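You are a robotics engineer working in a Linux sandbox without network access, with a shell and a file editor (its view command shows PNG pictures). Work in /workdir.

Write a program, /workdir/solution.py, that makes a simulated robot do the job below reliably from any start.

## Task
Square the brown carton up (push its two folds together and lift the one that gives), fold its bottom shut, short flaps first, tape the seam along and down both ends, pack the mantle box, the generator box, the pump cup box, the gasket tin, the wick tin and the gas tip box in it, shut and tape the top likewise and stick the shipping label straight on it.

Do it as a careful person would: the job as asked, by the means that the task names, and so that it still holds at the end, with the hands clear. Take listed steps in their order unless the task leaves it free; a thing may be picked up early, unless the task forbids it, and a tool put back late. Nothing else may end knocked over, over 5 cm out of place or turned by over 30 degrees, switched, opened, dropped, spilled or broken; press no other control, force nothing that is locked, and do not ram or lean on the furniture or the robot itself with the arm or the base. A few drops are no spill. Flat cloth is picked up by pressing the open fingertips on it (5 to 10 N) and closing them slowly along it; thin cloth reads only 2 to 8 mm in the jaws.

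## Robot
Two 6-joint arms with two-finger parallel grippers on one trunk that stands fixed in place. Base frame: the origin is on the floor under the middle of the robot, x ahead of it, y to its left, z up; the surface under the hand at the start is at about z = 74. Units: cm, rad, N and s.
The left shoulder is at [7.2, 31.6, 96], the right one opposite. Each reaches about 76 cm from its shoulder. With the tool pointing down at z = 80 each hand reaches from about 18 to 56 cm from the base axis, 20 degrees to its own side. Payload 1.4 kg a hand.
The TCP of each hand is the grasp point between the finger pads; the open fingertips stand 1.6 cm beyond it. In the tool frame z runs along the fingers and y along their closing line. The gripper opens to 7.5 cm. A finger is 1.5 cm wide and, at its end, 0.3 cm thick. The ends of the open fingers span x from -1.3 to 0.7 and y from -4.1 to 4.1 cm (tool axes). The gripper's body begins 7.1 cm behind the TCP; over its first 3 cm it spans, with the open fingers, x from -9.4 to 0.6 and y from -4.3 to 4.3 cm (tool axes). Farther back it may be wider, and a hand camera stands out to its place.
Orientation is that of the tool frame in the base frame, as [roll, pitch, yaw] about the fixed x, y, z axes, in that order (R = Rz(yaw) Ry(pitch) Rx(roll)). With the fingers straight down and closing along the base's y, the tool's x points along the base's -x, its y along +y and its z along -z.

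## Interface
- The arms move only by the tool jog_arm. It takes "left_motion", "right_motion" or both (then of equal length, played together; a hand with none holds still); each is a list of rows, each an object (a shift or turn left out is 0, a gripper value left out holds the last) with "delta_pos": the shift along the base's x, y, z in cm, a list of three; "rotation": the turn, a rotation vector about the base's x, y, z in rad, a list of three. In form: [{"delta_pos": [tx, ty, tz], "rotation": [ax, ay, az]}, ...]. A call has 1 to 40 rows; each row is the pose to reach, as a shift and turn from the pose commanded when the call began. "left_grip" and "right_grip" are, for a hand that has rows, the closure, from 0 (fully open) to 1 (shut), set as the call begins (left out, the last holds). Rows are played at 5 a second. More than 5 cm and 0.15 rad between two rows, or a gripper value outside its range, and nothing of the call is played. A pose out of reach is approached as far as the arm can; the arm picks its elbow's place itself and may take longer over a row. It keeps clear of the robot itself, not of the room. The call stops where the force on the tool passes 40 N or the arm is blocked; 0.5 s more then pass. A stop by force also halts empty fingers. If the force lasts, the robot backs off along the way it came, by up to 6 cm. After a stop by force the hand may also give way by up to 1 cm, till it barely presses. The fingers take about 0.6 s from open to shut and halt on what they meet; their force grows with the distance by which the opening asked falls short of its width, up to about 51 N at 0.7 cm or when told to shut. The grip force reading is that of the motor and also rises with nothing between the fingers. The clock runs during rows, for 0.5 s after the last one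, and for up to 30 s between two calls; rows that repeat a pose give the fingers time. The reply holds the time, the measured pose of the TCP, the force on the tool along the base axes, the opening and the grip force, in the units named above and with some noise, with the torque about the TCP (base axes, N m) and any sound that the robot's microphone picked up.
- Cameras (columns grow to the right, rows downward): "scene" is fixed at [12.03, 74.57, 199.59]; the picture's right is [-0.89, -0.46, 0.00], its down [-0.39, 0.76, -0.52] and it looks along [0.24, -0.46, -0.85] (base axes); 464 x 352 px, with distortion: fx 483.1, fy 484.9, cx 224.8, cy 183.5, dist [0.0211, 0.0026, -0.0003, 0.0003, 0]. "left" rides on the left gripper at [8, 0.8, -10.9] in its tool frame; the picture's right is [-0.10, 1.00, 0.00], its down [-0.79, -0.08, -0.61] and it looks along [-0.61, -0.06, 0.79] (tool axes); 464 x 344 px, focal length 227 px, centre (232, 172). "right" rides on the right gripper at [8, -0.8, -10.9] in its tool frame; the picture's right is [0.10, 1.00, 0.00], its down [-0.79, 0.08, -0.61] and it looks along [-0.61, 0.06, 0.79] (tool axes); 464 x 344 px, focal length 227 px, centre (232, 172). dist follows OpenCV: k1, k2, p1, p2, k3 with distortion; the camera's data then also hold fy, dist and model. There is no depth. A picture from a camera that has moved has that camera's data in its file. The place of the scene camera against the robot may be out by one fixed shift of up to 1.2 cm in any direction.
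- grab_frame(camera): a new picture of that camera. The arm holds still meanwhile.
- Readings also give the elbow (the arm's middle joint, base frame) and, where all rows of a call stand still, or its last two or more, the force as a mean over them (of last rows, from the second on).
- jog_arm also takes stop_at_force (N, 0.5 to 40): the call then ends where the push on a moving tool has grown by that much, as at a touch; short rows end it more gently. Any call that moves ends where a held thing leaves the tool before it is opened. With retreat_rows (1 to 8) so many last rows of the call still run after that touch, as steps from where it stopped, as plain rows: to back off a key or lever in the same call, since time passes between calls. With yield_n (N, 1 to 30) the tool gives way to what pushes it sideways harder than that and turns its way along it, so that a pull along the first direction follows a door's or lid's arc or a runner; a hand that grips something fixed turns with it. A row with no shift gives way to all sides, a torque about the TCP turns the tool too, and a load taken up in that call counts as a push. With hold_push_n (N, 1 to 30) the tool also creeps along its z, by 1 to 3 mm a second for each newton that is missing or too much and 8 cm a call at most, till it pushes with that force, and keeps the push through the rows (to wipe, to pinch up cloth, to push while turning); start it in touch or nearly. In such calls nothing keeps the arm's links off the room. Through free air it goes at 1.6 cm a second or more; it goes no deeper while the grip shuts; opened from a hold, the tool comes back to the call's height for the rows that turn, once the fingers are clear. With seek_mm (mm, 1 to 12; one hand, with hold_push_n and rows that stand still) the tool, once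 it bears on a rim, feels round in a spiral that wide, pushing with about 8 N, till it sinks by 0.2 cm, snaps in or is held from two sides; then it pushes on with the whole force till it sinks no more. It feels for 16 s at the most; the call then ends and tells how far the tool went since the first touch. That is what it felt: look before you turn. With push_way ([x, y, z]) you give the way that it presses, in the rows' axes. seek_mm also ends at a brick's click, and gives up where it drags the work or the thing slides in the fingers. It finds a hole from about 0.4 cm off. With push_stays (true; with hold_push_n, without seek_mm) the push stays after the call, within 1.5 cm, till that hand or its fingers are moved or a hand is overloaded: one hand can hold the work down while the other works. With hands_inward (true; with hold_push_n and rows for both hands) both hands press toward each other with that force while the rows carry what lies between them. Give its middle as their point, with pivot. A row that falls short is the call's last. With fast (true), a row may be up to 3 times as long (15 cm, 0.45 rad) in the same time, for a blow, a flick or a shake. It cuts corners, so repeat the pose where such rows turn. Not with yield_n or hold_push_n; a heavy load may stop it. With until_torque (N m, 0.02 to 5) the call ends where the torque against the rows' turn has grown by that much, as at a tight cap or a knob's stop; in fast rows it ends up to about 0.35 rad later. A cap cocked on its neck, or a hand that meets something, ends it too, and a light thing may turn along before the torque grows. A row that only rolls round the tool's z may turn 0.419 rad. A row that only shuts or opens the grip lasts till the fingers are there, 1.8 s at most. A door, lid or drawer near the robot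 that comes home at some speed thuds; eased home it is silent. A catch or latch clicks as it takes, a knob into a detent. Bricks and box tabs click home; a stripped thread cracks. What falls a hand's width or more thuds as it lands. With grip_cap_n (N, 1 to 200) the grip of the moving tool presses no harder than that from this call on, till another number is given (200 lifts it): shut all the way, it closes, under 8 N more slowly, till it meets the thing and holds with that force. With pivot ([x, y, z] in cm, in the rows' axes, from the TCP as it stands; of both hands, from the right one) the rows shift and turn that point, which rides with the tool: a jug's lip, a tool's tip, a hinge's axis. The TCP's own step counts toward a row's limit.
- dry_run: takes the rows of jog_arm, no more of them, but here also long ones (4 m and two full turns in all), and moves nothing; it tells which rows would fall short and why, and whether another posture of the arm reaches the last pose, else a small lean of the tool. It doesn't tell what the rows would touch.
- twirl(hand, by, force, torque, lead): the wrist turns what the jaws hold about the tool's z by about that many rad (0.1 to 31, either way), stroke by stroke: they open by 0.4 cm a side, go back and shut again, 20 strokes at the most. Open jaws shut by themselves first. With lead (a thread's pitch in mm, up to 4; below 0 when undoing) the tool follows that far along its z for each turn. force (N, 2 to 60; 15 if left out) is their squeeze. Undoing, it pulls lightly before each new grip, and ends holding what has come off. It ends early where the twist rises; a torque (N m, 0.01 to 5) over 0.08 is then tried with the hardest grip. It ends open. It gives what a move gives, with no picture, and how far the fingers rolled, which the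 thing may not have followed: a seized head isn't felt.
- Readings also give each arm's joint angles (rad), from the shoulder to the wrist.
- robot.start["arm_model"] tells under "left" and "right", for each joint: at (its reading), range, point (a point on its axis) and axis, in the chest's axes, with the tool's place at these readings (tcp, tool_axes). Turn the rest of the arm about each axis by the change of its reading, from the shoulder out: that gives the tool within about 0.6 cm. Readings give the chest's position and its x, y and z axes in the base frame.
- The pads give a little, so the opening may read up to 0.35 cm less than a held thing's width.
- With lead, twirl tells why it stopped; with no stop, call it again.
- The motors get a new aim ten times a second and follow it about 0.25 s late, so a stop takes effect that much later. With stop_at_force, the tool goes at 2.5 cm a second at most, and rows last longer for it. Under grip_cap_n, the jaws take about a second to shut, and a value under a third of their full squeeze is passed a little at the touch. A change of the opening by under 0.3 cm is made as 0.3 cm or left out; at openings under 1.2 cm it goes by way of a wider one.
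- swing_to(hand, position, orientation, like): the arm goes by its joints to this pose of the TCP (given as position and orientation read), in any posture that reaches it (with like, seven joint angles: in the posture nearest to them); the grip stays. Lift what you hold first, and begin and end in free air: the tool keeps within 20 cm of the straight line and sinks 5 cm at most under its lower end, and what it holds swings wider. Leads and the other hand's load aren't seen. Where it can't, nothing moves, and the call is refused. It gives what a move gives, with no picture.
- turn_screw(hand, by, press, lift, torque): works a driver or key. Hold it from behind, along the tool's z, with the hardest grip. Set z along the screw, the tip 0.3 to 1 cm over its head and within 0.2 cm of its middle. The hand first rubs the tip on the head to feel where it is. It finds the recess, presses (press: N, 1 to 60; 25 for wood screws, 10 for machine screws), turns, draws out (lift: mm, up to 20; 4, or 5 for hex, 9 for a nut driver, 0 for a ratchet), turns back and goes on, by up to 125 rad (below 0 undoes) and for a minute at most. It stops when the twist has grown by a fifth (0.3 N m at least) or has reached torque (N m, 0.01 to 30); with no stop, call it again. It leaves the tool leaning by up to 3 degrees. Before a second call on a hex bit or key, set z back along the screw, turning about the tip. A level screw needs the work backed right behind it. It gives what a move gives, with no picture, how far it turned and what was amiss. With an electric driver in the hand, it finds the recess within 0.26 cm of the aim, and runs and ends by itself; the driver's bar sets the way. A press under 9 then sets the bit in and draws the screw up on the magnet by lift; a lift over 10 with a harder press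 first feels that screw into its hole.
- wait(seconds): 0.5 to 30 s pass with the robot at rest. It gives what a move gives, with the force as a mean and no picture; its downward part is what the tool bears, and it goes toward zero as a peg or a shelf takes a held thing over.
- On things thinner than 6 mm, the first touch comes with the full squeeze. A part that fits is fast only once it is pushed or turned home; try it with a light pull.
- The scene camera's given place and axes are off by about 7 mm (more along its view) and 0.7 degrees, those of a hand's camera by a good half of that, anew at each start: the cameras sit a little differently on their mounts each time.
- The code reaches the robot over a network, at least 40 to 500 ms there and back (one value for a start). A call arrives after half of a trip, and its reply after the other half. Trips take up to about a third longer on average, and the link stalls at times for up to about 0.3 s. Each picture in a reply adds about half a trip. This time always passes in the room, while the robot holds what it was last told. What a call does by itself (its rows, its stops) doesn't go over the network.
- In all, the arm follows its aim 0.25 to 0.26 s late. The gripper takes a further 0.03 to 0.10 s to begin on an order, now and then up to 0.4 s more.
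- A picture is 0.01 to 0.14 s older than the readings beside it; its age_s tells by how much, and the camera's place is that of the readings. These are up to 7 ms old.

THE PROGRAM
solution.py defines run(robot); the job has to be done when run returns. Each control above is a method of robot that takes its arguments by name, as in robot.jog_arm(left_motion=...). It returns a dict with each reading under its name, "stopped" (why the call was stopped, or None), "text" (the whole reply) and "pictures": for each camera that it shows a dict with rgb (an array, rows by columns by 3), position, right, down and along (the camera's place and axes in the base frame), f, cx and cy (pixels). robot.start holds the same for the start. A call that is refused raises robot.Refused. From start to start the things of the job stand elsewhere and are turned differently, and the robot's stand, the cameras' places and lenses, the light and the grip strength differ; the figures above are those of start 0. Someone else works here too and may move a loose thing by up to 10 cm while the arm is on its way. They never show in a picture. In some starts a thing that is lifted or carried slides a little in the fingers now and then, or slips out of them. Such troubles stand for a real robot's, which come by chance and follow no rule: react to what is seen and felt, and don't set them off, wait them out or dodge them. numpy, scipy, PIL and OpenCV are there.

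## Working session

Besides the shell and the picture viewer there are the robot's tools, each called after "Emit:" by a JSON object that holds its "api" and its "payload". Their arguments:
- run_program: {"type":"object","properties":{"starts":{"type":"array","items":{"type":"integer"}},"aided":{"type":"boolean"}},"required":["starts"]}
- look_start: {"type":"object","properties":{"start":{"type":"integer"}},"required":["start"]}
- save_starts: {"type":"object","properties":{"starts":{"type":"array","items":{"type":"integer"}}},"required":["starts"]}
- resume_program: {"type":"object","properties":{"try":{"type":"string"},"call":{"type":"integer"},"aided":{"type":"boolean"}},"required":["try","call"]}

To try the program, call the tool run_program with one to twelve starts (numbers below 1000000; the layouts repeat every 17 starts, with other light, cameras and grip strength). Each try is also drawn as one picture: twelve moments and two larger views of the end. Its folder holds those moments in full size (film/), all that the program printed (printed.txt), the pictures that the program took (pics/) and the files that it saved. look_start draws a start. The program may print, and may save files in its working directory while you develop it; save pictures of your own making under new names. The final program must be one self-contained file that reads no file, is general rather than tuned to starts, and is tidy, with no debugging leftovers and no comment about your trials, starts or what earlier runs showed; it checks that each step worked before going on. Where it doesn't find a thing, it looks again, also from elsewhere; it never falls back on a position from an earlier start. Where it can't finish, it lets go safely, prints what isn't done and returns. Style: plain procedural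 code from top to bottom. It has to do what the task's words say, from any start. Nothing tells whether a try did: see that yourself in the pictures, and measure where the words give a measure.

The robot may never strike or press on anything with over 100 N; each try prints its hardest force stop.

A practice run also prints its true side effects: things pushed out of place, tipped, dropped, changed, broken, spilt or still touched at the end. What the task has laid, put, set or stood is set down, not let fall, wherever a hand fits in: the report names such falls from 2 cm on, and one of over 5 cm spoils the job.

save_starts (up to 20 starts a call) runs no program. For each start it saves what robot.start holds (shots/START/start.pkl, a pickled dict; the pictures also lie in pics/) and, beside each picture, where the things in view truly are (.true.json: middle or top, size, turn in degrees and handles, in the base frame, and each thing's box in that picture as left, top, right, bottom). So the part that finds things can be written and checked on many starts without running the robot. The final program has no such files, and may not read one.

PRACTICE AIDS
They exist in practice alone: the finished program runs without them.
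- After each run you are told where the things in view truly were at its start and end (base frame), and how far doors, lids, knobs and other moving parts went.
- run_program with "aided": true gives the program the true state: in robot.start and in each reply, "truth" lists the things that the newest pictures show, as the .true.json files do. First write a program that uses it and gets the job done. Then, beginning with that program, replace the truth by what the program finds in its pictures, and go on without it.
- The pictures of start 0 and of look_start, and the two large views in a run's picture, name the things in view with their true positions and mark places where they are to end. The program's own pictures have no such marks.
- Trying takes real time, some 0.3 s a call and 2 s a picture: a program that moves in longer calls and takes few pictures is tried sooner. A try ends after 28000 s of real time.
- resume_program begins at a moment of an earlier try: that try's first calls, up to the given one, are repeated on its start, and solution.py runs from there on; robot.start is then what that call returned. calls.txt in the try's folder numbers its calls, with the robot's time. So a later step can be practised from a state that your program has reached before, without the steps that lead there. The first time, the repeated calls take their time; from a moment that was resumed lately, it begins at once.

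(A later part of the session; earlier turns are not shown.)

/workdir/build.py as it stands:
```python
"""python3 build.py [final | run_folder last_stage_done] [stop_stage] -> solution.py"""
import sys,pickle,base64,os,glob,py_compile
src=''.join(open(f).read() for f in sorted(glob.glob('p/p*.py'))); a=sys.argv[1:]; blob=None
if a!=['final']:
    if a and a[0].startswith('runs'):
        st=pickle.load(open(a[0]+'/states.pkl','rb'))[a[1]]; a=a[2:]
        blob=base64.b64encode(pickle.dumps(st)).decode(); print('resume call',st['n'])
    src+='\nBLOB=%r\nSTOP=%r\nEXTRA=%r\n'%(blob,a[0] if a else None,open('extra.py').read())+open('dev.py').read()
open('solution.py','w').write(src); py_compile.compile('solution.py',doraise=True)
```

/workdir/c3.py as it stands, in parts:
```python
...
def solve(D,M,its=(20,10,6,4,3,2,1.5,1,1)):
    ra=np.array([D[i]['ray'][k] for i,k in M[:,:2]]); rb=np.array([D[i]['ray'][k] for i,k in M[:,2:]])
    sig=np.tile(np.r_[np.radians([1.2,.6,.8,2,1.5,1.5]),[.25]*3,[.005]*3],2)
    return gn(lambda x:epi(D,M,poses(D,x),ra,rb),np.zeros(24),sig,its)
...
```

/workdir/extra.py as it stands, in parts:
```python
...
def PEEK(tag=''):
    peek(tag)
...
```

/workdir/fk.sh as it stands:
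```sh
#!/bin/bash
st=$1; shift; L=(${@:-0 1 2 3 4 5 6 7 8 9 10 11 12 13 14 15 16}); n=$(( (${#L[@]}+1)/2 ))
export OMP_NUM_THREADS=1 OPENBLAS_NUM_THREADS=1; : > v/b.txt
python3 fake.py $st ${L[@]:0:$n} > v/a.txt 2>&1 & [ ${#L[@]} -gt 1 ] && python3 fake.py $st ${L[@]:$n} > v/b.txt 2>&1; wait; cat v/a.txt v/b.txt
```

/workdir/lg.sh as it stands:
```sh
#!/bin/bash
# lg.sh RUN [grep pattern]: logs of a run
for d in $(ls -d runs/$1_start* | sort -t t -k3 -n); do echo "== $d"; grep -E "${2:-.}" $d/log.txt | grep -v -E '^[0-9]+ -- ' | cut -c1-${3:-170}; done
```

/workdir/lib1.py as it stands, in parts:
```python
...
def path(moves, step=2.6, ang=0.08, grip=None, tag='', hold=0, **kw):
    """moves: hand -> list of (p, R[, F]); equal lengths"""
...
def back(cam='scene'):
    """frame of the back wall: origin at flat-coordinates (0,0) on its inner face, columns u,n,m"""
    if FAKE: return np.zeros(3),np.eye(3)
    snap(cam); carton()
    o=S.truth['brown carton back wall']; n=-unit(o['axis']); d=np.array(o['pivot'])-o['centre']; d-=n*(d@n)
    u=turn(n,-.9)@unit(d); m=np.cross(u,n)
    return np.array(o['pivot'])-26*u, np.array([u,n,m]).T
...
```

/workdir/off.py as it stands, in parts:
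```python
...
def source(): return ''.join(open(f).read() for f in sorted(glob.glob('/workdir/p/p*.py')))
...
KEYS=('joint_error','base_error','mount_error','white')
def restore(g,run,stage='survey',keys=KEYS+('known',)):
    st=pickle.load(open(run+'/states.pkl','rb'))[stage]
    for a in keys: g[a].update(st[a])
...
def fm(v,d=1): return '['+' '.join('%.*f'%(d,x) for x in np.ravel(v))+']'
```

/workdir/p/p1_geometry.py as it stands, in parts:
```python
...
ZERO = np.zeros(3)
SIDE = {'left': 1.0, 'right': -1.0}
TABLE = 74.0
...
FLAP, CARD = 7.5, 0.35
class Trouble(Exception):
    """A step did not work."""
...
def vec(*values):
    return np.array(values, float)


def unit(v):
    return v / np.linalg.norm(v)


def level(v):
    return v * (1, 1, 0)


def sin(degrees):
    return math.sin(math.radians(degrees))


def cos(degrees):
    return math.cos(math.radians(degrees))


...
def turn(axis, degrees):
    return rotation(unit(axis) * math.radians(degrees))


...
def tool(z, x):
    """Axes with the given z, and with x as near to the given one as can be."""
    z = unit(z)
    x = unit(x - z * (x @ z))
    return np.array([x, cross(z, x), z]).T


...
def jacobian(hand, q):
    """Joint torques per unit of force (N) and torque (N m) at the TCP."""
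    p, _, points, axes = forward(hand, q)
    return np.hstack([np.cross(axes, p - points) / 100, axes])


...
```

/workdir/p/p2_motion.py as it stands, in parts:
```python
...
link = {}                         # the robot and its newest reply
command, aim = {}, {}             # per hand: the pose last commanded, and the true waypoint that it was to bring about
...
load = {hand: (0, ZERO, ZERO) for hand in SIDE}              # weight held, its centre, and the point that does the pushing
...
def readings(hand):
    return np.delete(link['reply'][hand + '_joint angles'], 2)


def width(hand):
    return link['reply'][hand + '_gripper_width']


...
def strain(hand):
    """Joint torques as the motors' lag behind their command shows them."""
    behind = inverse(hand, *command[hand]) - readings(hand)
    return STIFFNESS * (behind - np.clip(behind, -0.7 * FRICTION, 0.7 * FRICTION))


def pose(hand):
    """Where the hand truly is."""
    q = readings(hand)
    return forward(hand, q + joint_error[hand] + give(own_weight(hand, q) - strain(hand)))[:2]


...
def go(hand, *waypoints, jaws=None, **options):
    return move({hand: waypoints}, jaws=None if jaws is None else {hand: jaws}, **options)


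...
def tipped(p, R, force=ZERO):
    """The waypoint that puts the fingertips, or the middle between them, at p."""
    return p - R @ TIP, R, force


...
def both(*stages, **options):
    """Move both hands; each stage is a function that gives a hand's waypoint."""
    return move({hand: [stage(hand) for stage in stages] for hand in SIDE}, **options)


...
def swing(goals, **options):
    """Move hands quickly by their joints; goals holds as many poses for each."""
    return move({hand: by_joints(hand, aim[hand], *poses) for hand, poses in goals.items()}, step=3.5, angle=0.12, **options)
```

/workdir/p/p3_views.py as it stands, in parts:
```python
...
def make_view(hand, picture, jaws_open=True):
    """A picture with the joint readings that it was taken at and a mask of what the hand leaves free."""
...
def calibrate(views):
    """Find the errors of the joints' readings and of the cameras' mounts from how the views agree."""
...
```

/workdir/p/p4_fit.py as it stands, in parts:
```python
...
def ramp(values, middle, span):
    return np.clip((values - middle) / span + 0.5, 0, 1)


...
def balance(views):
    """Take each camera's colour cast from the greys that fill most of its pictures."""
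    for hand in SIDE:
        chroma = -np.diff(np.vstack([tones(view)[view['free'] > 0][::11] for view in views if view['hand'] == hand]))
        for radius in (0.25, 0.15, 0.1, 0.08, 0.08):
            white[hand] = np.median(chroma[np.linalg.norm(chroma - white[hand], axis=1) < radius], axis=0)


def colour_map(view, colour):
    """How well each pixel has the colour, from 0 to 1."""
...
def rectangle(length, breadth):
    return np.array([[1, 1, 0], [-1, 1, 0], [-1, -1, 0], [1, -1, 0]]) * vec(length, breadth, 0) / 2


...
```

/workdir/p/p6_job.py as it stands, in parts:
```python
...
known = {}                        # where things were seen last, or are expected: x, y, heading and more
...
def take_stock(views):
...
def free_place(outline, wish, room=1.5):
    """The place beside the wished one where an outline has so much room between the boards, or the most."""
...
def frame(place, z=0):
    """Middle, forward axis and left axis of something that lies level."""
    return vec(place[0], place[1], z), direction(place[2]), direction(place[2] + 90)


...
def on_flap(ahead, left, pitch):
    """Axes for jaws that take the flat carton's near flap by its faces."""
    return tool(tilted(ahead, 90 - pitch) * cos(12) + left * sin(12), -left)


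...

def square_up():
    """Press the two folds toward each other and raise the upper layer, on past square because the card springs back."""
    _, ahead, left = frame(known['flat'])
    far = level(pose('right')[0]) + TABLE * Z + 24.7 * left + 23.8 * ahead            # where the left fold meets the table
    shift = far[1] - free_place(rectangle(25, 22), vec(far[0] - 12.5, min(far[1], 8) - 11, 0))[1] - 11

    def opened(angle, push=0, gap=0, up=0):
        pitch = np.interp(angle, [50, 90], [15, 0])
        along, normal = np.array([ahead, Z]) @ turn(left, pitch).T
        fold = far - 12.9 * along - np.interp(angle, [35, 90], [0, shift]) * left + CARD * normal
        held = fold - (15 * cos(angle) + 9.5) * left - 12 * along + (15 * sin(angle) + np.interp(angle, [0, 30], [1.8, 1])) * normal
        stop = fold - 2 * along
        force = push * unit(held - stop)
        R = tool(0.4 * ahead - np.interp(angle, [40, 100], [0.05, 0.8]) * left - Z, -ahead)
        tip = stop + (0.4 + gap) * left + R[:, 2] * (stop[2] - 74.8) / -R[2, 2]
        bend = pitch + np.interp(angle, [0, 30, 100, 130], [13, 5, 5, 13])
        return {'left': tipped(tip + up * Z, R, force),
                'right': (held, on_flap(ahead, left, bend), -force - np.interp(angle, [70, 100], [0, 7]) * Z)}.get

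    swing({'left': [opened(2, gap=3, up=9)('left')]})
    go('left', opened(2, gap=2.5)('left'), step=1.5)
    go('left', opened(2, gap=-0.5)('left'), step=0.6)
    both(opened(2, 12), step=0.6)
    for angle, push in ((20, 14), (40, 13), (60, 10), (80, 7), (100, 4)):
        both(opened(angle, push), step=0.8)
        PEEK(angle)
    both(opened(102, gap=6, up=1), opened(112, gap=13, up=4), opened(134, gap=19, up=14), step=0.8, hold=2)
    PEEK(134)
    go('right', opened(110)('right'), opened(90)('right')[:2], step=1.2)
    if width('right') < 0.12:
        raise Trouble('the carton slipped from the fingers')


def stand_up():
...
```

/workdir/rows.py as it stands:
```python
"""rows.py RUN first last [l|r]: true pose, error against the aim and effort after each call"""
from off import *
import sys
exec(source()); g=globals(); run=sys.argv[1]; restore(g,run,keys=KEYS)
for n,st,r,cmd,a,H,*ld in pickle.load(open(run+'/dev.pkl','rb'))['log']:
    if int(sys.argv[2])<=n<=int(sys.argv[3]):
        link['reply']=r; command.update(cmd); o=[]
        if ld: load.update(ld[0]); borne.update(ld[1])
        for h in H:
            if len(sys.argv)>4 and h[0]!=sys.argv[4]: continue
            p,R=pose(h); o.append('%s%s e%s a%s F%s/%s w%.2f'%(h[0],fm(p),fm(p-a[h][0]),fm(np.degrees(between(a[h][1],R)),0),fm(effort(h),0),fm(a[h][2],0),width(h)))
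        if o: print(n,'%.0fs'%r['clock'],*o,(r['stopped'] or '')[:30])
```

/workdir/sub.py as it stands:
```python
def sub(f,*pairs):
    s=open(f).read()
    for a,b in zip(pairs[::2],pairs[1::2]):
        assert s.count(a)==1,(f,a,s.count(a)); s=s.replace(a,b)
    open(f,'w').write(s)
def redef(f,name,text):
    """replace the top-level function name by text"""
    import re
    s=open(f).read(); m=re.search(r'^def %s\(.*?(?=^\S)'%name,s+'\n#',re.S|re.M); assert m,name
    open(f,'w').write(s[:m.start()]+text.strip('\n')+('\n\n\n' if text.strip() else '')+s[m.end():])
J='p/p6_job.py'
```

```bash
cd /workdir && ./lg.sh 117; ls runs/117_start27 runs/116_start10; cat runs/117_start27/printed.txt; tail -3 runs/117_start27/calls.txt; python3 rows.py runs/117_start1 44 66
```

```text
== runs/117_start1
39 flat [51.1 2.4 1.9] 0.41 true [51.6 2.6 2.0]
48 peek hook_flap [51.3 17.8] [-85 -88 -1 0 0 -11] z77.6 w0.27
54 peek 20 [nan nan] [nan -88 -1 0 0 -13] znan w0.27
56 peek 40 [nan nan] [nan -88 -1 0 0 -12] znan w0.27
58 peek 60 [nan nan] [nan -77 -1 0 0 -8] znan w0.27
60 peek 80 [nan nan] [nan -75 -1 0 0 -2] znan w0.27
62 peek 100 [nan nan] [nan -88 nan 0 0 -3] znan w0.27
64 peek 134 [nan nan] [nan -88 -1 0 0 -8] znan w0.39
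66 peek square_up [nan nan] [nan -84 nan 0 0 -5] znan w0.27
69 peek stand_up [54.8 -13.5] [1 -85 -1 0 0 -27] z88.7 w0.27
75 !  heard: thud
78 carton [43.3 -7.5] [-3 10 -0 -3 1 -7] 0.04 true [50.7 -6.5] [28 -88 1 nan nan -12] z74.7
78 DONE
== runs/117_start9
39 flat [40.4 -7.5 -2.8] 0.39 true [40.3 -7.4 -4.0]
47 flat [49.9 -6.3 1.4] 0.39 true [50.0 -6.4 0.0]
56 peek hook_flap [nan nan] [nan -88 -1 -0 0 -11] znan w0.23
62 peek 20 [nan nan] [nan -88 -1 -0 0 -12] znan w0.23
64 peek 40 [nan nan] [nan -88 nan -0 0 -12] znan w0.23
66 peek 60 [nan nan] [nan -80 -1 -0 0 -9] znan w0.23
68 peek 80 [nan nan] [nan -78 -1 -0 0 -3] znan w0.23
70 peek 100 [nan nan] [nan -88 -1 -0 0 -3] znan w0.23
72 peek 134 [nan nan] [nan -88 nan -0 0 -7] znan w0.35
74 peek square_up [nan nan] [nan -85 -1 -0 0 -3] znan w0.23
77 peek stand_up [52.2 -12.9] [0 -85 -1 -0 0 -18] z88.3 w0.27
83 !  heard: thud
86 carton [41.1 -10.3] [3 -1 0 -4 0 -3] 0.01 true [49.9 -2.0] [4 -88 1 nan nan -4] z74.2
86 DONE
== runs/117_start12
39 flat [51.2 9.2 29.4] 0.43 true [51.8 9.1 29.0]
47 flat [51.9 8.1 2.1] 0.44 true [52.3 8.4 2.0]
56 peek hook_flap [51.8 23.9] [-84 -88 nan -0 0 -12] z77.4 w0.25
62 peek 20 [52.5 22.8] [-84 -88 nan -0 0 -14] z77.2 w0.25
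64 peek 40 [53.6 22.3] [-85 -88 -1 -0 0 -12] z78.3 w0.25
66 peek 60 [53.7 19.1] [-88 -84 -1 -0 0 -8] z78.9 w0.25
68 peek 80 [55.4 1.3] [88 -82 nan -0 0 -2] z78.5 w0.25
70 peek 100 [54.1 1.3] [84 -88 nan -0 0 -4] z77.9 w0.25
72 peek 134 [52.5 33.3] [-87 -88 nan -0 0 -10] z85.5 w0.39
74 peek square_up [49.3 25.2] [-81 -83 nan -0 0 -4] z85.0 w0.25
77 peek stand_up [52.6 -10.8] [0 -84 -1 -0 0 -37] z89.9 w0.25
83 !  heard: thud
86 carton [42.0 -5.5] [1 4 -3 -3 -1 -3] 0.04 true [52.0 -4.2] [13 -88 2 nan nan -18] z74.7
86 DONE
== runs/117_start27
runs/116_start10:
pics
printed.txt
solution.py

runs/117_start27:
calls.txt
film
film.png
pics
printed.txt
solution.py
34 44.2 s jog_arm
35 44.3 s grab_frame
36 44.4 s grab_frame
44 74s r[42.8 -5.4 78.8] e[-0.8 -0.4 -0.6] a[-2 2 0] F[8 1 -1]/[4 0 1] w7.50 
45 76s r[42.6 -5.1 78.9] e[-0.2 -0.1 -0.3] a[-1 1 0] F[-1 -0 2]/[0 0 0] w7.50 
46 80s l[52.4 14.9 84.7] e[0.0 -0.0 -0.3] a[0 0 0] F[-0 1 1]/[0 0 0] w0.00 
47 83s r[42.0 -5.1 83.1] e[0.0 -0.1 0.1] a[-0 -0 -0] F[-0 0 -0]/[0 0 0] w0.27 
49 85s l[51.2 23.1 85.0] e[0.1 -0.0 -0.1] a[-0 -0 -0] F[-0 0 1]/[0 0 0] w0.00 
50 88s l[50.9 22.7 76.1] e[-0.2 -0.0 -0.0] a[0 1 -0] F[1 -0 -2]/[0 0 0] w0.00 
51 90s l[51.6 21.4 76.0] e[0.4 1.7 -0.1] a[2 -0 1] F[-1 -2 1]/[0 0 0] w0.00 
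52 92s l[51.3 21.3 75.8] e[0.1 1.1 -0.3] a[2 0 1] F[-4 -13 2]/[-4 -11 2] w0.00 r[42.2 -6.3 82.6] e[-0.3 -1.4 -0.4] a[-2 0 -2] F[8 13 -4]/[4 11 -2] w0.27 
53 94s l[51.2 21.1 75.9] e[-0.0 0.9 -0.2] a[1 0 0] F[-4 -14 3]/[-4 -13 5] w0.00 r[42.4 -6.2 84.0] e[-1.1 -2.2 -3.0] a[-5 5 -2] F[3 14 -2]/[4 13 -5] w0.27 
55 97s l[52.3 20.0 77.0] e[1.0 0.9 0.9] a[1 -2 0] F[-2 -12 1]/[-3 -11 7] w0.00 r[43.0 -6.2 86.2] e[-1.5 -3.8 -4.9] a[-10 7 -4] F[3 15 -3]/[3 11 -7] w0.27 
57 100s l[52.8 17.4 76.7] e[2.0 3.0 0.6] a[5 -4 3] F[-3 -14 2]/[-3 -7 6] w0.00 r[43.0 -7.5 88.6] e[-1.1 -4.6 -4.3] a[-11 6 -6] F[3 13 -2]/[3 7 -6] w0.27 
59 102s l[53.1 15.3 76.0] e[3.2 4.8 0.0] a[9 -6 6] F[-6 -13 6]/[-3 -4 5] w0.00 r[41.1 -8.5 87.7] e[-0.9 -5.9 -4.1] a[-11 6 -11] F[4 12 -3]/[3 4 -7] w0.27 
61 105s l[53.6 15.8 75.2] e[4.1 6.7 -0.7] a[11 -6 9] F[-6 -13 5]/[-2 -1 3] w0.00 r[39.2 -7.7 84.7] e[-1.5 -8.0 -5.5] a[-14 7 -15] F[7 12 -5]/[2 1 -10] w0.27 
63 113s l[51.3 32.6 87.6] e[2.4 4.5 -2.3] a[10 -5 3] F[-5 -5 8]/[0 0 0] w0.00 r[40.2 6.6 85.1] e[-0.3 -1.5 -1.1] a[7 0 -5] F[1 1 -11]/[0 0 -7] w0.39 
65 117s r[40.6 -2.6 89.3] e[-0.2 -0.3 -1.1] a[-3 2 -0] F[1 0 2]/[0 0 0] w0.27 grep: runs/117_start27/log.txt: No such file or directory
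```

View /workdir/runs/117_start1/film.png

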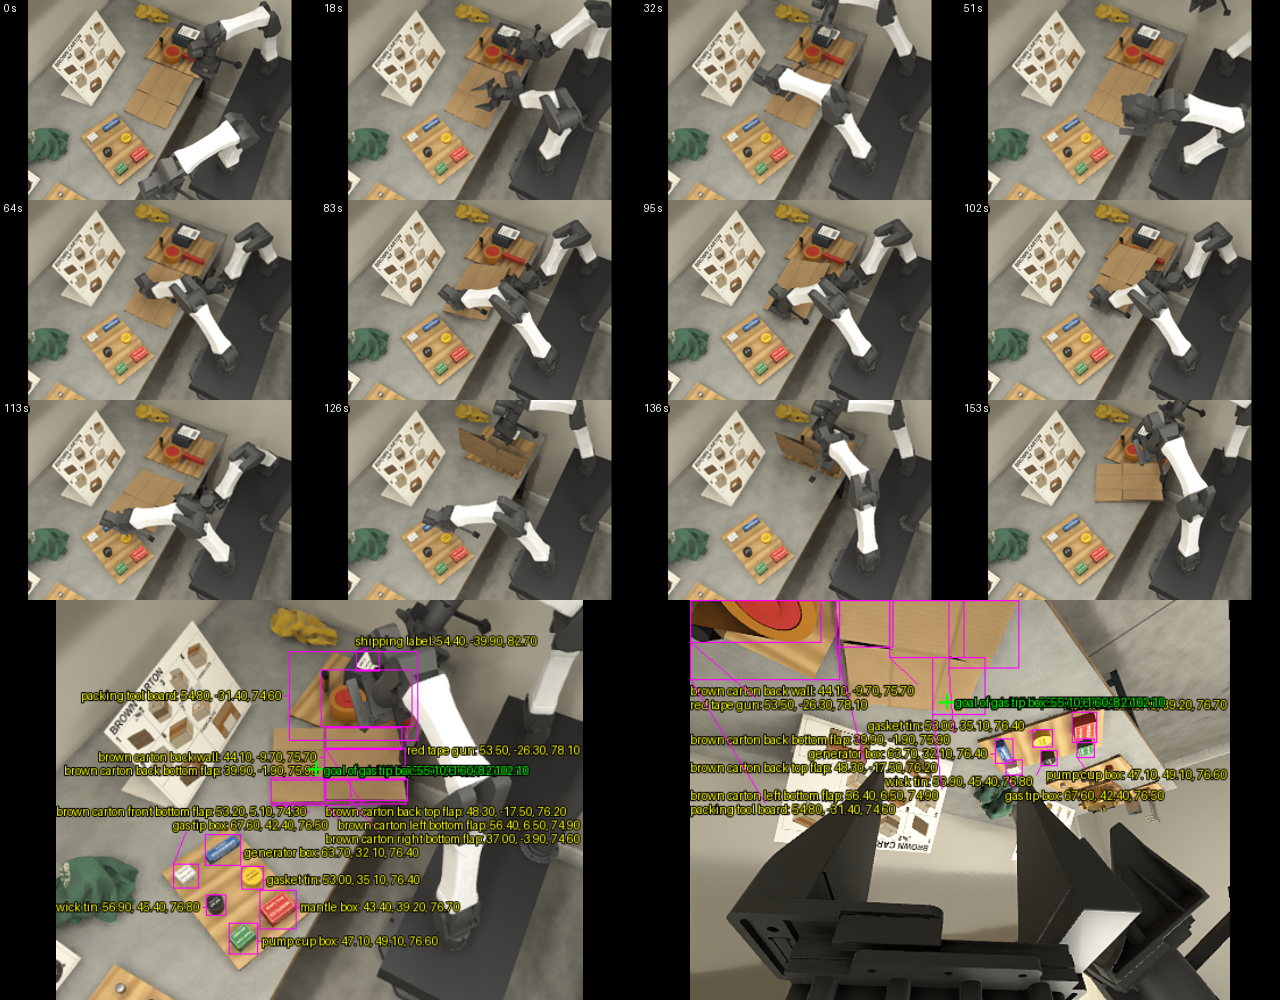

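```bash
cd /workdir && cat > t.py <<'E'
from off import *
import sys
exec(source()); g=globals()
for run,a,b in (('runs/117_start1',52,63),('runs/117_start12',60,71)):
  restore(g,run,keys=KEYS)
  for n,st,r,cmd,am,H,*ld in pickle.load(open(run+'/dev.pkl','rb'))['log']:
    if a<=n<=b:
        link['reply']=r; command.update(cmd); o=[]
        for h in H:
            q=readings(h); W=np.linalg.solve(jacobian(h,q),strain(h)); p,R=pose(h)
            o.append('%s%s F%s T%s roll%.0f'%(h[0],fm(p),fm(W[:3],1),fm(W[3:],2),np.degrees(np.arcsin(R[2,0]))))
        print(n,*o)
E
python3 t.py; cat off.py
```

```text
52 l[51.3 21.3 75.8] F[-5.2 -11.7 1.9] T[-0.21 -0.40 -0.08] roll-22 r[42.2 -6.3 82.6] F[9.0 14.1 -5.9] T[-0.07 -0.26 -0.13] roll-3
53 l[51.2 21.1 75.9] F[-8.0 -12.4 3.6] T[-0.33 -1.05 -0.07] roll-22 r[42.4 -6.2 84.0] F[4.0 16.0 0.6] T[-0.24 0.70 -0.31] roll-0
55 l[52.3 20.0 77.0] F[-4.9 -13.8 1.1] T[0.30 -0.56 0.22] roll-23 r[43.0 -6.2 86.2] F[3.0 15.3 0.5] T[-0.07 0.76 -0.24] roll4
57 l[52.8 17.4 76.7] F[-4.8 -11.9 0.5] T[-0.47 -0.46 0.04] roll-24 r[43.0 -7.5 88.6] F[1.1 9.6 -2.7] T[0.28 -0.34 0.63] roll6
59 l[53.1 15.3 76.0] F[-2.1 -11.8 0.6] T[-0.59 0.54 -0.25] roll-25 r[41.1 -8.5 87.7] F[2.9 9.5 -6.3] T[0.03 -1.04 0.58] roll8
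61 l[53.6 15.8 75.2] F[-5.2 -12.1 0.6] T[-0.61 -0.28 0.03] roll-22 r[39.2 -7.7 84.7] F[9.9 17.0 -6.9] T[-0.45 -0.41 -0.92] roll12
63 l[51.3 32.6 87.6] F[-2.9 -4.1 6.9] T[-0.26 0.47 -0.43] roll-21 r[40.2 6.6 85.1] F[5.2 10.6 -3.8] T[-1.44 1.15 -1.39] roll-10
60 l[52.1 26.6 76.3] F[-1.9 -10.2 1.3] T[-0.43 0.38 -0.18] roll-22 r[43.3 -0.7 82.5] F[6.1 11.6 -5.1] T[0.19 -0.44 0.27] roll-3
61 l[52.1 26.5 76.4] F[-0.0 -12.4 1.0] T[-0.23 0.62 -0.08] roll-22 r[43.6 -0.7 83.6] F[3.6 16.2 1.6] T[-0.28 1.01 -0.44] roll-0
63 l[53.1 25.9 77.0] F[-0.9 -15.1 0.5] T[0.53 0.24 0.30] roll-23 r[44.3 -0.6 85.8] F[2.9 15.5 0.8] T[-0.20 0.97 -0.46] roll4
65 l[53.9 22.8 76.8] F[-0.6 -13.6 0.8] T[-0.13 0.54 -0.11] roll-25 r[44.1 -2.6 87.8] F[1.2 6.5 -2.0] T[0.58 -0.44 1.12] roll7
67 l[54.4 20.1 76.2] F[-4.0 -13.3 1.3] T[-0.24 0.17 -0.09] roll-25 r[42.3 -4.2 86.9] F[3.0 8.6 -6.3] T[0.08 -1.29 0.74] roll9
69 l[55.2 20.1 75.2] F[-4.4 -11.4 2.1] T[-0.64 0.31 -0.37] roll-25 r[40.7 -3.6 84.0] F[7.9 16.1 -5.5] T[-0.48 -0.06 -0.86] roll11
71 l[52.2 36.6 87.5] F[-1.1 -2.1 7.6] T[-0.59 1.13 -0.93] roll-21 r[41.3 10.4 84.8] F[4.5 9.0 -4.1] T[-1.34 0.81 -1.00] roll-10
"""offline access to a run"""
import glob,pickle,cv2,numpy as np,json,os
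np.set_printoptions(precision=2,suppress=True,linewidth=170)
def source(): return ''.join(open(f).read() for f in sorted(glob.glob('/workdir/p/p*.py')))
def folder(s): return glob.glob('/workdir/runs/11[234]_start%d'%s)[0]
KEYS=('joint_error','base_error','mount_error','white')
def restore(g,run,stage='survey',keys=KEYS+('known',)):
    st=pickle.load(open(run+'/states.pkl','rb'))[stage]
    for a in keys: g[a].update(st[a])
def looks(g,run,stage=None):
    L=[l for l in pickle.load(open(run+'/dev.pkl','rb'))['looks'] if stage in (None,l['stage'])]
    V=[dict(g['make_view'](l['hand'],dict(l['cam'],rgb=cv2.imdecode(l['png'],1)),l['w']>7),n=l['n'],truth=l['truth'],stage=l['stage']) for l in L if l['hand']!='scene']
    return V,{k:o for l in L for k,o in l['truth'].items()}
def surveyed(g,s,again=False):
    """views of survey s under the present calibration code (cached)"""
    f='/workdir/v/cal_%d.pkl'%s
    if again or not os.path.exists(f):
        for h in g['SIDE']:
            g['joint_error'][h]=np.zeros(6); g['mount_error'][h]=np.zeros(6); g['base_error'][h]=np.zeros(3); g['white'][h]=np.zeros(2); g['command'][h]=(np.zeros(3),np.eye(3))
        V,T=looks(g,folder(s)); keep=g['pose']; g['pose']=lambda h:(); g['calibrate'](V); g['pose']=keep; g['balance'](V)
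        pickle.dump({k:g[k] for k in KEYS},open(f,'wb'))
    for k,v in pickle.load(open(f,'rb')).items(): g[k].update(v)
    return looks(g,folder(s))
def fm(v,d=1): return '['+' '.join('%.*f'%(d,x) for x in np.ravel(v))+']'
```

```bash
cd /workdir && cat p/p4*.py; ls runs/117_start27/pics | head -8; cat runs/116_start10/printed.txt | head; cat runs/117_start27/pics/$(ls runs/117_start27/pics | grep json | sed -n 4p)
```

```text
# ---------------------------------------------------------------- finding things

HUES = {'tan': (57, 24, 0.16), 'red': (5, 24, 0.25), 'blue': (-125, 45, 0.13), 'green': (135, 35, 0.14),
        'yellow': (81, 11, 0.55), 'orange': (58, 18, 0.75)}          # hue, its tolerance, least saturation


def ramp(values, middle, span):
    return np.clip((values - middle) / span + 0.5, 0, 1)


def tones(view):
    return np.log(cv2.GaussianBlur(view['rgb'].astype(np.float32), (0, 0), 0.7) + 8)


def balance(views):
    """Take each camera's colour cast from the greys that fill most of its pictures."""
    for hand in SIDE:
        chroma = -np.diff(np.vstack([tones(view)[view['free'] > 0][::11] for view in views if view['hand'] == hand]))
        for radius in (0.25, 0.15, 0.1, 0.08, 0.08):
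            white[hand] = np.median(chroma[np.linalg.norm(chroma - white[hand], axis=1) < radius], axis=0)


def colour_map(view, colour):
    """How well each pixel has the colour, from 0 to 1."""
    if colour not in view:
        tone = tones(view)
        a, b = np.moveaxis(-np.diff(tone) - white[view['hand']].astype(np.float32), 2, 0)
        saturation = np.hypot(a, b)
        if colour in HUES:
            hue, tolerance, least = HUES[colour]
            off = np.abs(wrapped(np.degrees(np.arctan2(b, a)) - hue))
            view[colour] = ramp(saturation, least, 0.6 * least) * ramp(-off, -tolerance, 0.6 * tolerance)
        else:
            wood = tone[..., 1][colour_map(view, 'tan') * view['free'] > 0.5]
            light = tone[..., 1] - (np.percentile(wood, 65) if len(wood) > 500 else np.median(tone[..., 1]))
            shade = {'white': ramp(light, 0.22, 0.15), 'black': ramp(-light, 0.4, 0.3), 'plain': 1}[colour]
            view[colour] = ramp(-saturation, -0.16, 0.1) * shade
    return view[colour]


def edge_maps(view, colour, blur):
    """The slope of the colour's map, and the strength of any edges by twice their direction."""
    if 'edges' not in view:
        tone = tones(view)
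        planes = np.dstack([tone.mean(2), -1.5 * np.diff(tone)])
        dx, dy = (cv2.Sobel(planes, -1, i, 1 - i, scale=1 / 8) for i in (1, 0))
        doubled = np.dstack([(dx * dx - dy * dy).sum(2), 2 * (dx * dy).sum(2)])
        size = np.linalg.norm(doubled, axis=2, keepdims=True) ** 0.5
        view['edges'] = doubled / (size + 0.01) / (size + 0.07)
    if (colour, blur) not in view:
        slopes = [cv2.Sobel(colour_map(view, colour), -1, i, 1 - i, scale=1 / 8) for i in (1, 0)]
        maps = np.dstack(slopes + [0.35 * view['edges']]) * view['free'][..., None]
        view[colour, blur] = cv2.GaussianBlur(maps, (0, 0), blur) * (2.5 * math.hypot(blur, 1))
    return view[colour, blur]


def covered(rays, corners, faces, before=np.inf):
    """Which rays meet one of the faces before so many of their lengths; all as seen from the camera."""
    hidden = np.zeros(len(rays), bool)
    for face in faces:
        v = corners[face]
        sides = np.cross(v, np.roll(v, -1, 0))
        normal = sides.sum(0)
        depth = normal @ v[0]
        hidden |= (rays @ sides.T * depth > 0).all(1) & (abs(depth) < before * np.abs(rays @ normal) + 1e-9)
    return hidden


def fit(model, x, spread, views, colour, rounds=16):
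    """Fit a model, which maps parameters to corners and faces, to the views.

    Gives the parameters and how well the model's edges are borne out, which is about 1 at best.
    """
    x, scatter, random = np.array(x, float), np.diag(np.square(spread)), np.random.default_rng(0)
    prior = x.copy()
    corners, faces = model(x)
    edges = {tuple(sorted(pair)) for face in faces for pair in zip(face, face[1:] + face[:1])}
    spacing = sum(np.linalg.norm(corners[i] - corners[j]) for i, j in edges) / 220
    spots = [(i, j, (k + 0.5) / n) for i, j in edges
             for n in [math.ceil(np.linalg.norm(corners[i] - corners[j]) / spacing)] for k in range(n)]
    first, second, part = (np.array(column) for column in zip(*spots))
    for blur in np.repeat([5, 3, 1.7, 0.8], rounds // 4):
        tries = np.vstack([x, random.multivariate_normal(x, scatter, 50 + 25 * len(x))])
        shapes = np.array([model(one)[0] for one in tries])
        along = shapes[:, second] - shapes[:, first]
        points = shapes[:, first] + along * part[:, None]
        scores, count = np.zeros(len(tries)), 30
        for view in views:
            place = view['camera'][0]
            rays = points[0] - place
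            seen = sample(view['free'], project(view['camera'], points[:1]))[0] > 0
            if seen.sum() < 10:
                continue
            seen &= ~covered(rays, shapes[0] - place, faces, 0.985)
            across = np.cross(along[0, seen], rays[seen])
            across *= 0.008 * np.linalg.norm(rays[seen], axis=1, keepdims=True) / np.linalg.norm(across, axis=1, keepdims=True)
            inward = 1.0 * covered(rays[seen] + across, shapes[0] - place, faces) - covered(rays[seen] - across, shapes[0] - place, faces)
            pixels = project(view['camera'], points[:, seen])
            tangent = project(view['camera'], points[:, seen] + 0.01 * along[:, seen]) - pixels
            dx, dy = np.moveaxis(tangent / (np.linalg.norm(tangent, axis=2, keepdims=True) + 1e-9), 2, 0)
            maps = np.moveaxis(sample(edge_maps(view, colour, blur), pixels), 2, 0)
            scores += (inward * (maps[0] * dy - maps[1] * dx) + maps[2] * (dy * dy - dx * dx) - 2 * maps[3] * dx * dy).sum(1) / 2
            count += seen.sum()
        scores = scores / count - 0.004 * (((tries - prior) / spread) ** 2).sum(1)
        best = tries[np.argsort(-scores)[:len(tries) // 10]]
        scatter = 0.3 * scatter + 0.7 * (best - x).T @ (best - x) / len(best)
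        x = best.mean(0)
    return x, scores.max()


def best_fit(model, starts, spread, views, colour):
    return max((fit(model, x, spread, views, colour) for x in starts), key=lambda found: found[1])


def prism(outline, low, high):
    """Corners and faces of an upright solid."""
    n = len(outline)
    sides = [[k, (k + 1) % n, n + (k + 1) % n, n + k] for k in range(n)]
    return np.vstack([outline + high * Z, outline + low * Z]), [list(range(n))] + (sides if low < high else [])


def rectangle(length, breadth):
    return np.array([[1, 1, 0], [-1, 1, 0], [-1, -1, 0], [1, -1, 0]]) * vec(length, breadth, 0) / 2


def circle(diameter):
    return np.array([[cos(angle), sin(angle), 0] for angle in range(0, 360, 24)]) * diameter / 2


def joined(*solids):
    starts = np.cumsum([0] + [len(corners) for corners, _ in solids])
    return (np.vstack([corners for corners, _ in solids]),
            [[start + k for k in face] for start, (_, faces) in zip(starts, solids) for face in faces])


def placed(solid):
    """The model of a rigid thing, whose parameters are its x, y, heading and, if given, a change of height."""
    return lambda x: (solid[0] @ turn(Z, x[2]).T + vec(x[0], x[1], sum(x[3:])), solid[1])


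CELL = 0.4
GRID = np.dstack(np.meshgrid(np.arange(14, 90, CELL), np.arange(-76, 76, CELL), [0], indexing='ij'))


def overhead(views, colour, height):
    """How well each cell of the grid has the colour, supposing that it lies at the height."""
    total, weight = 0, 0.05
    points = GRID + height * Z
    for view in views:
        pixels, sight = project(view['camera'], points), view['camera'][0] - points
        steep = sample(view['free'], pixels) * (sight[..., 2] / np.linalg.norm(sight, axis=2)) ** 4
        total, weight = total + steep * sample(colour_map(view, colour), pixels), weight + steep
    return (total / weight).astype(np.float32)


def likeliest(plan, outline, headings, allowed=1, rim=1.6):
    """Where and how turned an outline or a solid covers most of a plan, and least around it: x, y and heading."""
    corners, faces = outline if isinstance(outline, tuple) else prism(outline, 0, 0)
    reach = math.ceil((np.linalg.norm(level(corners), axis=1).max() + rim) / CELL) + 2
    best = []
    for angle in headings:
        inner = np.zeros((2 * reach + 1,) * 2, np.uint8)
        cells = (corners @ turn(Z, angle).T)[:, 1::-1] / CELL + reach
        for face in faces:
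            cv2.fillPoly(inner, [cells[face].round().astype(np.int32)], 1)
        around = (cv2.distanceTransform(1 - inner, cv2.DIST_L2, 3) < rim / CELL) & (inner == 0)
        response = cv2.filter2D(plan, -1, inner / inner.sum() - around / around.sum(), borderType=cv2.BORDER_CONSTANT) * allowed
        best.append((*GRID.reshape(-1, 3)[response.argmax(), :2], angle, response.max()))
    return np.array(max(best, key=lambda one: one[3]))
000_left.json
000_left.png
000_right.json
000_right.png
000_scene.json
000_scene.png
002_left.json
002_left.png
{"position": [20.84, 24.98, 120.04], "right": [0.7326, 0.2169, 0.6453], "down": [-0.2596, -0.7872, 0.5594], "along": [0.6293, -0.5773, -0.5203], "f": 227.2, "cx": 232.0, "cy": 172.0, "age_s": 0.085}
```

```bash
cd /workdir && cat > t.py <<'E'
from off import *
import sys,time,resource
exec(source()); g=globals()
D='runs/117_start27/pics/'; V=[]
for f in sorted(glob.glob(D+'*.json')):
    n=os.path.basename(f)
    if n.startswith('000') or 'true' in n: continue
    V.append(make_view(n[4:-5],dict(json.load(open(f)),rgb=cv2.imread(f[:-4]+'png')[...,::-1].copy())))
print(len(V))
for h in SIDE: command[h]=(ZERO,np.eye(3))
pose=lambda h:()
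def T(tag): print(tag,'%.1fs'%time.process_time(),resource.getrusage(0).ru_maxrss//1000,'MB',flush=True)
T('start'); calibrate(V); T('cal'); balance(V); take_stock(V); T('stock'); print(known)
E
python3 t.py; nproc; free -m
```

```text
24
start 0.4s 67 MB
cal 4.3s 113 MB
stock 16.7s 1238 MB
{'mantle box': array([56.35, 14.09,  7.26, -0.21]), 'generator box': array([52.07, 35.03,  8.76, -0.02]), 'pump cup box': array([46.09, 12.22, 10.68, -0.09]), 'gasket tin': array([54.98, 24.45, -3.82, -0.05]), 'order board': array([49.42, 23.98, 10.18]), 'wick tin': array([44.21, 22.59,  0.48, -0.08]), 'gas tip box': array([41.24, 33.2 , 13.37,  0.05]), 'gun': array([ 65.93, -45.15,   1.01]), 'label': array([ 52.66, -56.06,   1.48,  -0.09]), 'tool board': array([ 52.92, -47.52,   1.57]), 'sheet': np.float64(74.00000000000006), 'table edge': np.float64(33.42072802847574), 'flat': array([ 45.52, -13.74,   4.16])}
2
               total        used        free      shared  buff/cache   available
Mem:            3984         487        3435          13         284        3497
Swap:              0           0           0
```

```bash
cd /workdir && python3 - <<'E'
from sub import *
sub('p/p4_fit.py',"""    if (colour, blur) not in view:
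        slopes = [cv2.Sobel(colour_map(view, colour), -1, i, 1 - i, scale=1 / 8) for i in (1, 0)]
        maps = np.dstack(slopes + [0.35 * view['edges']]) * view['free'][..., None]
        view[colour, blur] = cv2.GaussianBlur(maps, (0, 0), blur) * (2.5 * math.hypot(blur, 1))
    return view[colour, blur]
""","""    if view.get('maps for') != (colour, blur):
        slopes = [cv2.Sobel(colour_map(view, colour), -1, i, 1 - i, scale=1 / 8) for i in (1, 0)]
        maps = np.dstack(slopes + [0.35 * view['edges']]) * view['free'][..., None]
        view['maps'], view['maps for'] = cv2.GaussianBlur(maps, (0, 0), blur) * np.float32(2.5 * math.hypot(blur, 1)), (colour, blur)
    return view['maps']
""","""    if colour not in view:
        tone""","""    if view.get('map for') != colour:
        tone""","""view[colour] = ramp(saturation""","""match = ramp(saturation""","""view[colour] = ramp(-saturation, -0.16, 0.1) * shade
    return view[colour]""","""match = ramp(-saturation, -0.16, 0.1) * shade
        view['map'], view['map for'] = match, colour
    return view['map']""")
sub('p/p4_fit.py',"match = ramp(saturation","likeness = ramp(saturation","match = ramp(-sat","likeness = ramp(-sat","= match, colour","= likeness, colour")
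redef(J,'square_up','''
def square_up():
    """Press the two folds toward each other and raise the upper layer, on past square because the card springs back."""
    _, ahead, left = frame(known['flat'])
    far = level(pose('right')[0]) + TABLE * Z + 24.7 * left + 23.5 * ahead            # where the left fold meets the table
    shift = far[1] - free_place(rectangle(25, 22), vec(far[0] - 12.5, min(far[1], 8) - 11, 0))[1] - 11

    def opened(angle, push=0, gap=0, up=0):
        pitch, bend = np.interp(angle, [15, 65], [24, 0]), np.interp(angle, [30, 65, 100, 130], [0, 5, 5, 13])
        along, normal = np.array([ahead, Z]) @ turn(left, pitch).T
        fold = far - 12.9 * along - np.interp(angle, [30, 90], [0, shift]) * left + CARD * normal
        held = fold - (15 * cos(angle) + 9.5) * left - 12 * along + (15 * sin(angle) + 0.4 + 7 * sin(bend)) * normal
        stop = fold - 2 * along
        force = push * unit(held - stop + np.interp(angle, [0, 40], [4, 0]) * normal)
        R = tool(0.4 * ahead - np.interp(angle, [40, 100], [0.05, 0.8]) * left - Z, -ahead)
        tip = stop + (0.6 + gap) * left + R[:, 2] * min(stop[2] - 74.5, 3) / -R[2, 2]
        twist = turn(ahead, np.interp(angle, [2, 15, 40, 65], [0, 6, 6, 0]))
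        return {'left': tipped(tip + up * Z, R, force),
                'right': (held, twist @ on_flap(ahead, left, pitch + bend), -force - np.interp(angle, [70, 100], [0, 7]) * Z)}.get

    swing({'left': [opened(2, gap=3.5, up=7)('left')], 'right': [opened(2)('right')]})
    go('left', opened(2, gap=3)('left'), step=1.5)
    go('left', opened(2)('left'), step=0.6)
    both(opened(2, 6), step=0.6)
    for angle, push in ((15, 7), (30, 8), (50, 8), (65, 7), (80, 6), (100, 5)):
        both(opened(angle, push), step=0.8)
        PEEK(angle)
    both(opened(102, gap=6, up=1), opened(112, gap=13, up=4), opened(134, gap=19, up=14), step=0.8, hold=2)
    PEEK(134)
    go('right', opened(110)('right'), opened(90)('right')[:2], step=1.2)
    if width('right') < 0.12:
        raise Trouble('the carton slipped from the fingers')
''')
E
python3 t.py; ./fk.sh square_up:square_up
```

```text
24
start 0.4s 67 MB
cal 4.4s 113 MB
stock 18.3s 219 MB
{'mantle box': array([56.35, 14.09,  7.26, -0.21]), 'generator box': array([52.07, 35.03,  8.76, -0.02]), 'pump cup box': array([46.09, 12.22, 10.68, -0.09]), 'gasket tin': array([54.98, 24.45, -3.82, -0.05]), 'order board': array([49.42, 23.98, 10.18]), 'gas tip box': array([41.24, 33.2 , 13.37,  0.05]), 'wick tin': array([44.21, 22.59,  0.48, -0.08]), 'gun': array([ 65.93, -45.15,   1.01]), 'label': array([ 52.66, -56.06,   1.48,  -0.09]), 'tool board': array([ 52.92, -47.52,   1.57]), 'sheet': np.float64(74.00000000000006), 'table edge': np.float64(33.42072802847574), 'flat': array([ 45.52, -13.74,   4.16])}
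0 DONE 27 0
1 DONE 21 0
2 DONE 27 0 | square_up ik -0.03 r[42 -7 89]j4
3 DONE 27 0 | square_up ik 0.00 r[42 -5 89]j4
4 DONE 27 0
5 DONE 27 0 | square_up ik -0.09 r[42 -8 89]j4
6 DONE 27 0
7 DONE 27 0 | square_up ik -0.01 r[42 -6 89]j4
8 DONE 27 0 | square_up ik -0.01 r[42 -5 89]j4
9 DONE 27 0 | square_up ik -0.01 r[42 -6 89]j4
10 DONE 27 0 | square_up ik -0.10 r[42 -11 89]j4
11 DONE 27 0
12 DONE 27 0
13 DONE 27 0 | square_up ik -0.06 r[42 -6 89]j4
14 DONE 27 0
15 DONE 27 0
16 DONE 27 0 | square_up ik -0.12 r[42 -7 89]j4
```

```bash
cd /workdir && python3 - <<'E'
from sub import *
sub(J,"np.interp(angle, [15, 65], [24, 0]), np.interp(angle, [30, 65, 100, 130], [0, 5, 5, 13])","np.interp(angle, [15, 75], [24, 0]), np.interp(angle, [30, 75, 100, 130], [0, 12, 10, 13])")
E
./fk.sh square_up:square_up; python3 build.py true_up
```

```text
0 DONE 27 0
1 DONE 21 0
2 DONE 27 0
3 DONE 27 0
4 DONE 27 0
5 DONE 27 0
6 DONE 27 0
7 DONE 27 0
8 DONE 27 0
9 DONE 27 0
10 DONE 27 0
11 DONE 27 0
12 DONE 27 0
13 DONE 27 0
14 DONE 27 0
15 DONE 27 0
16 DONE 27 0
```

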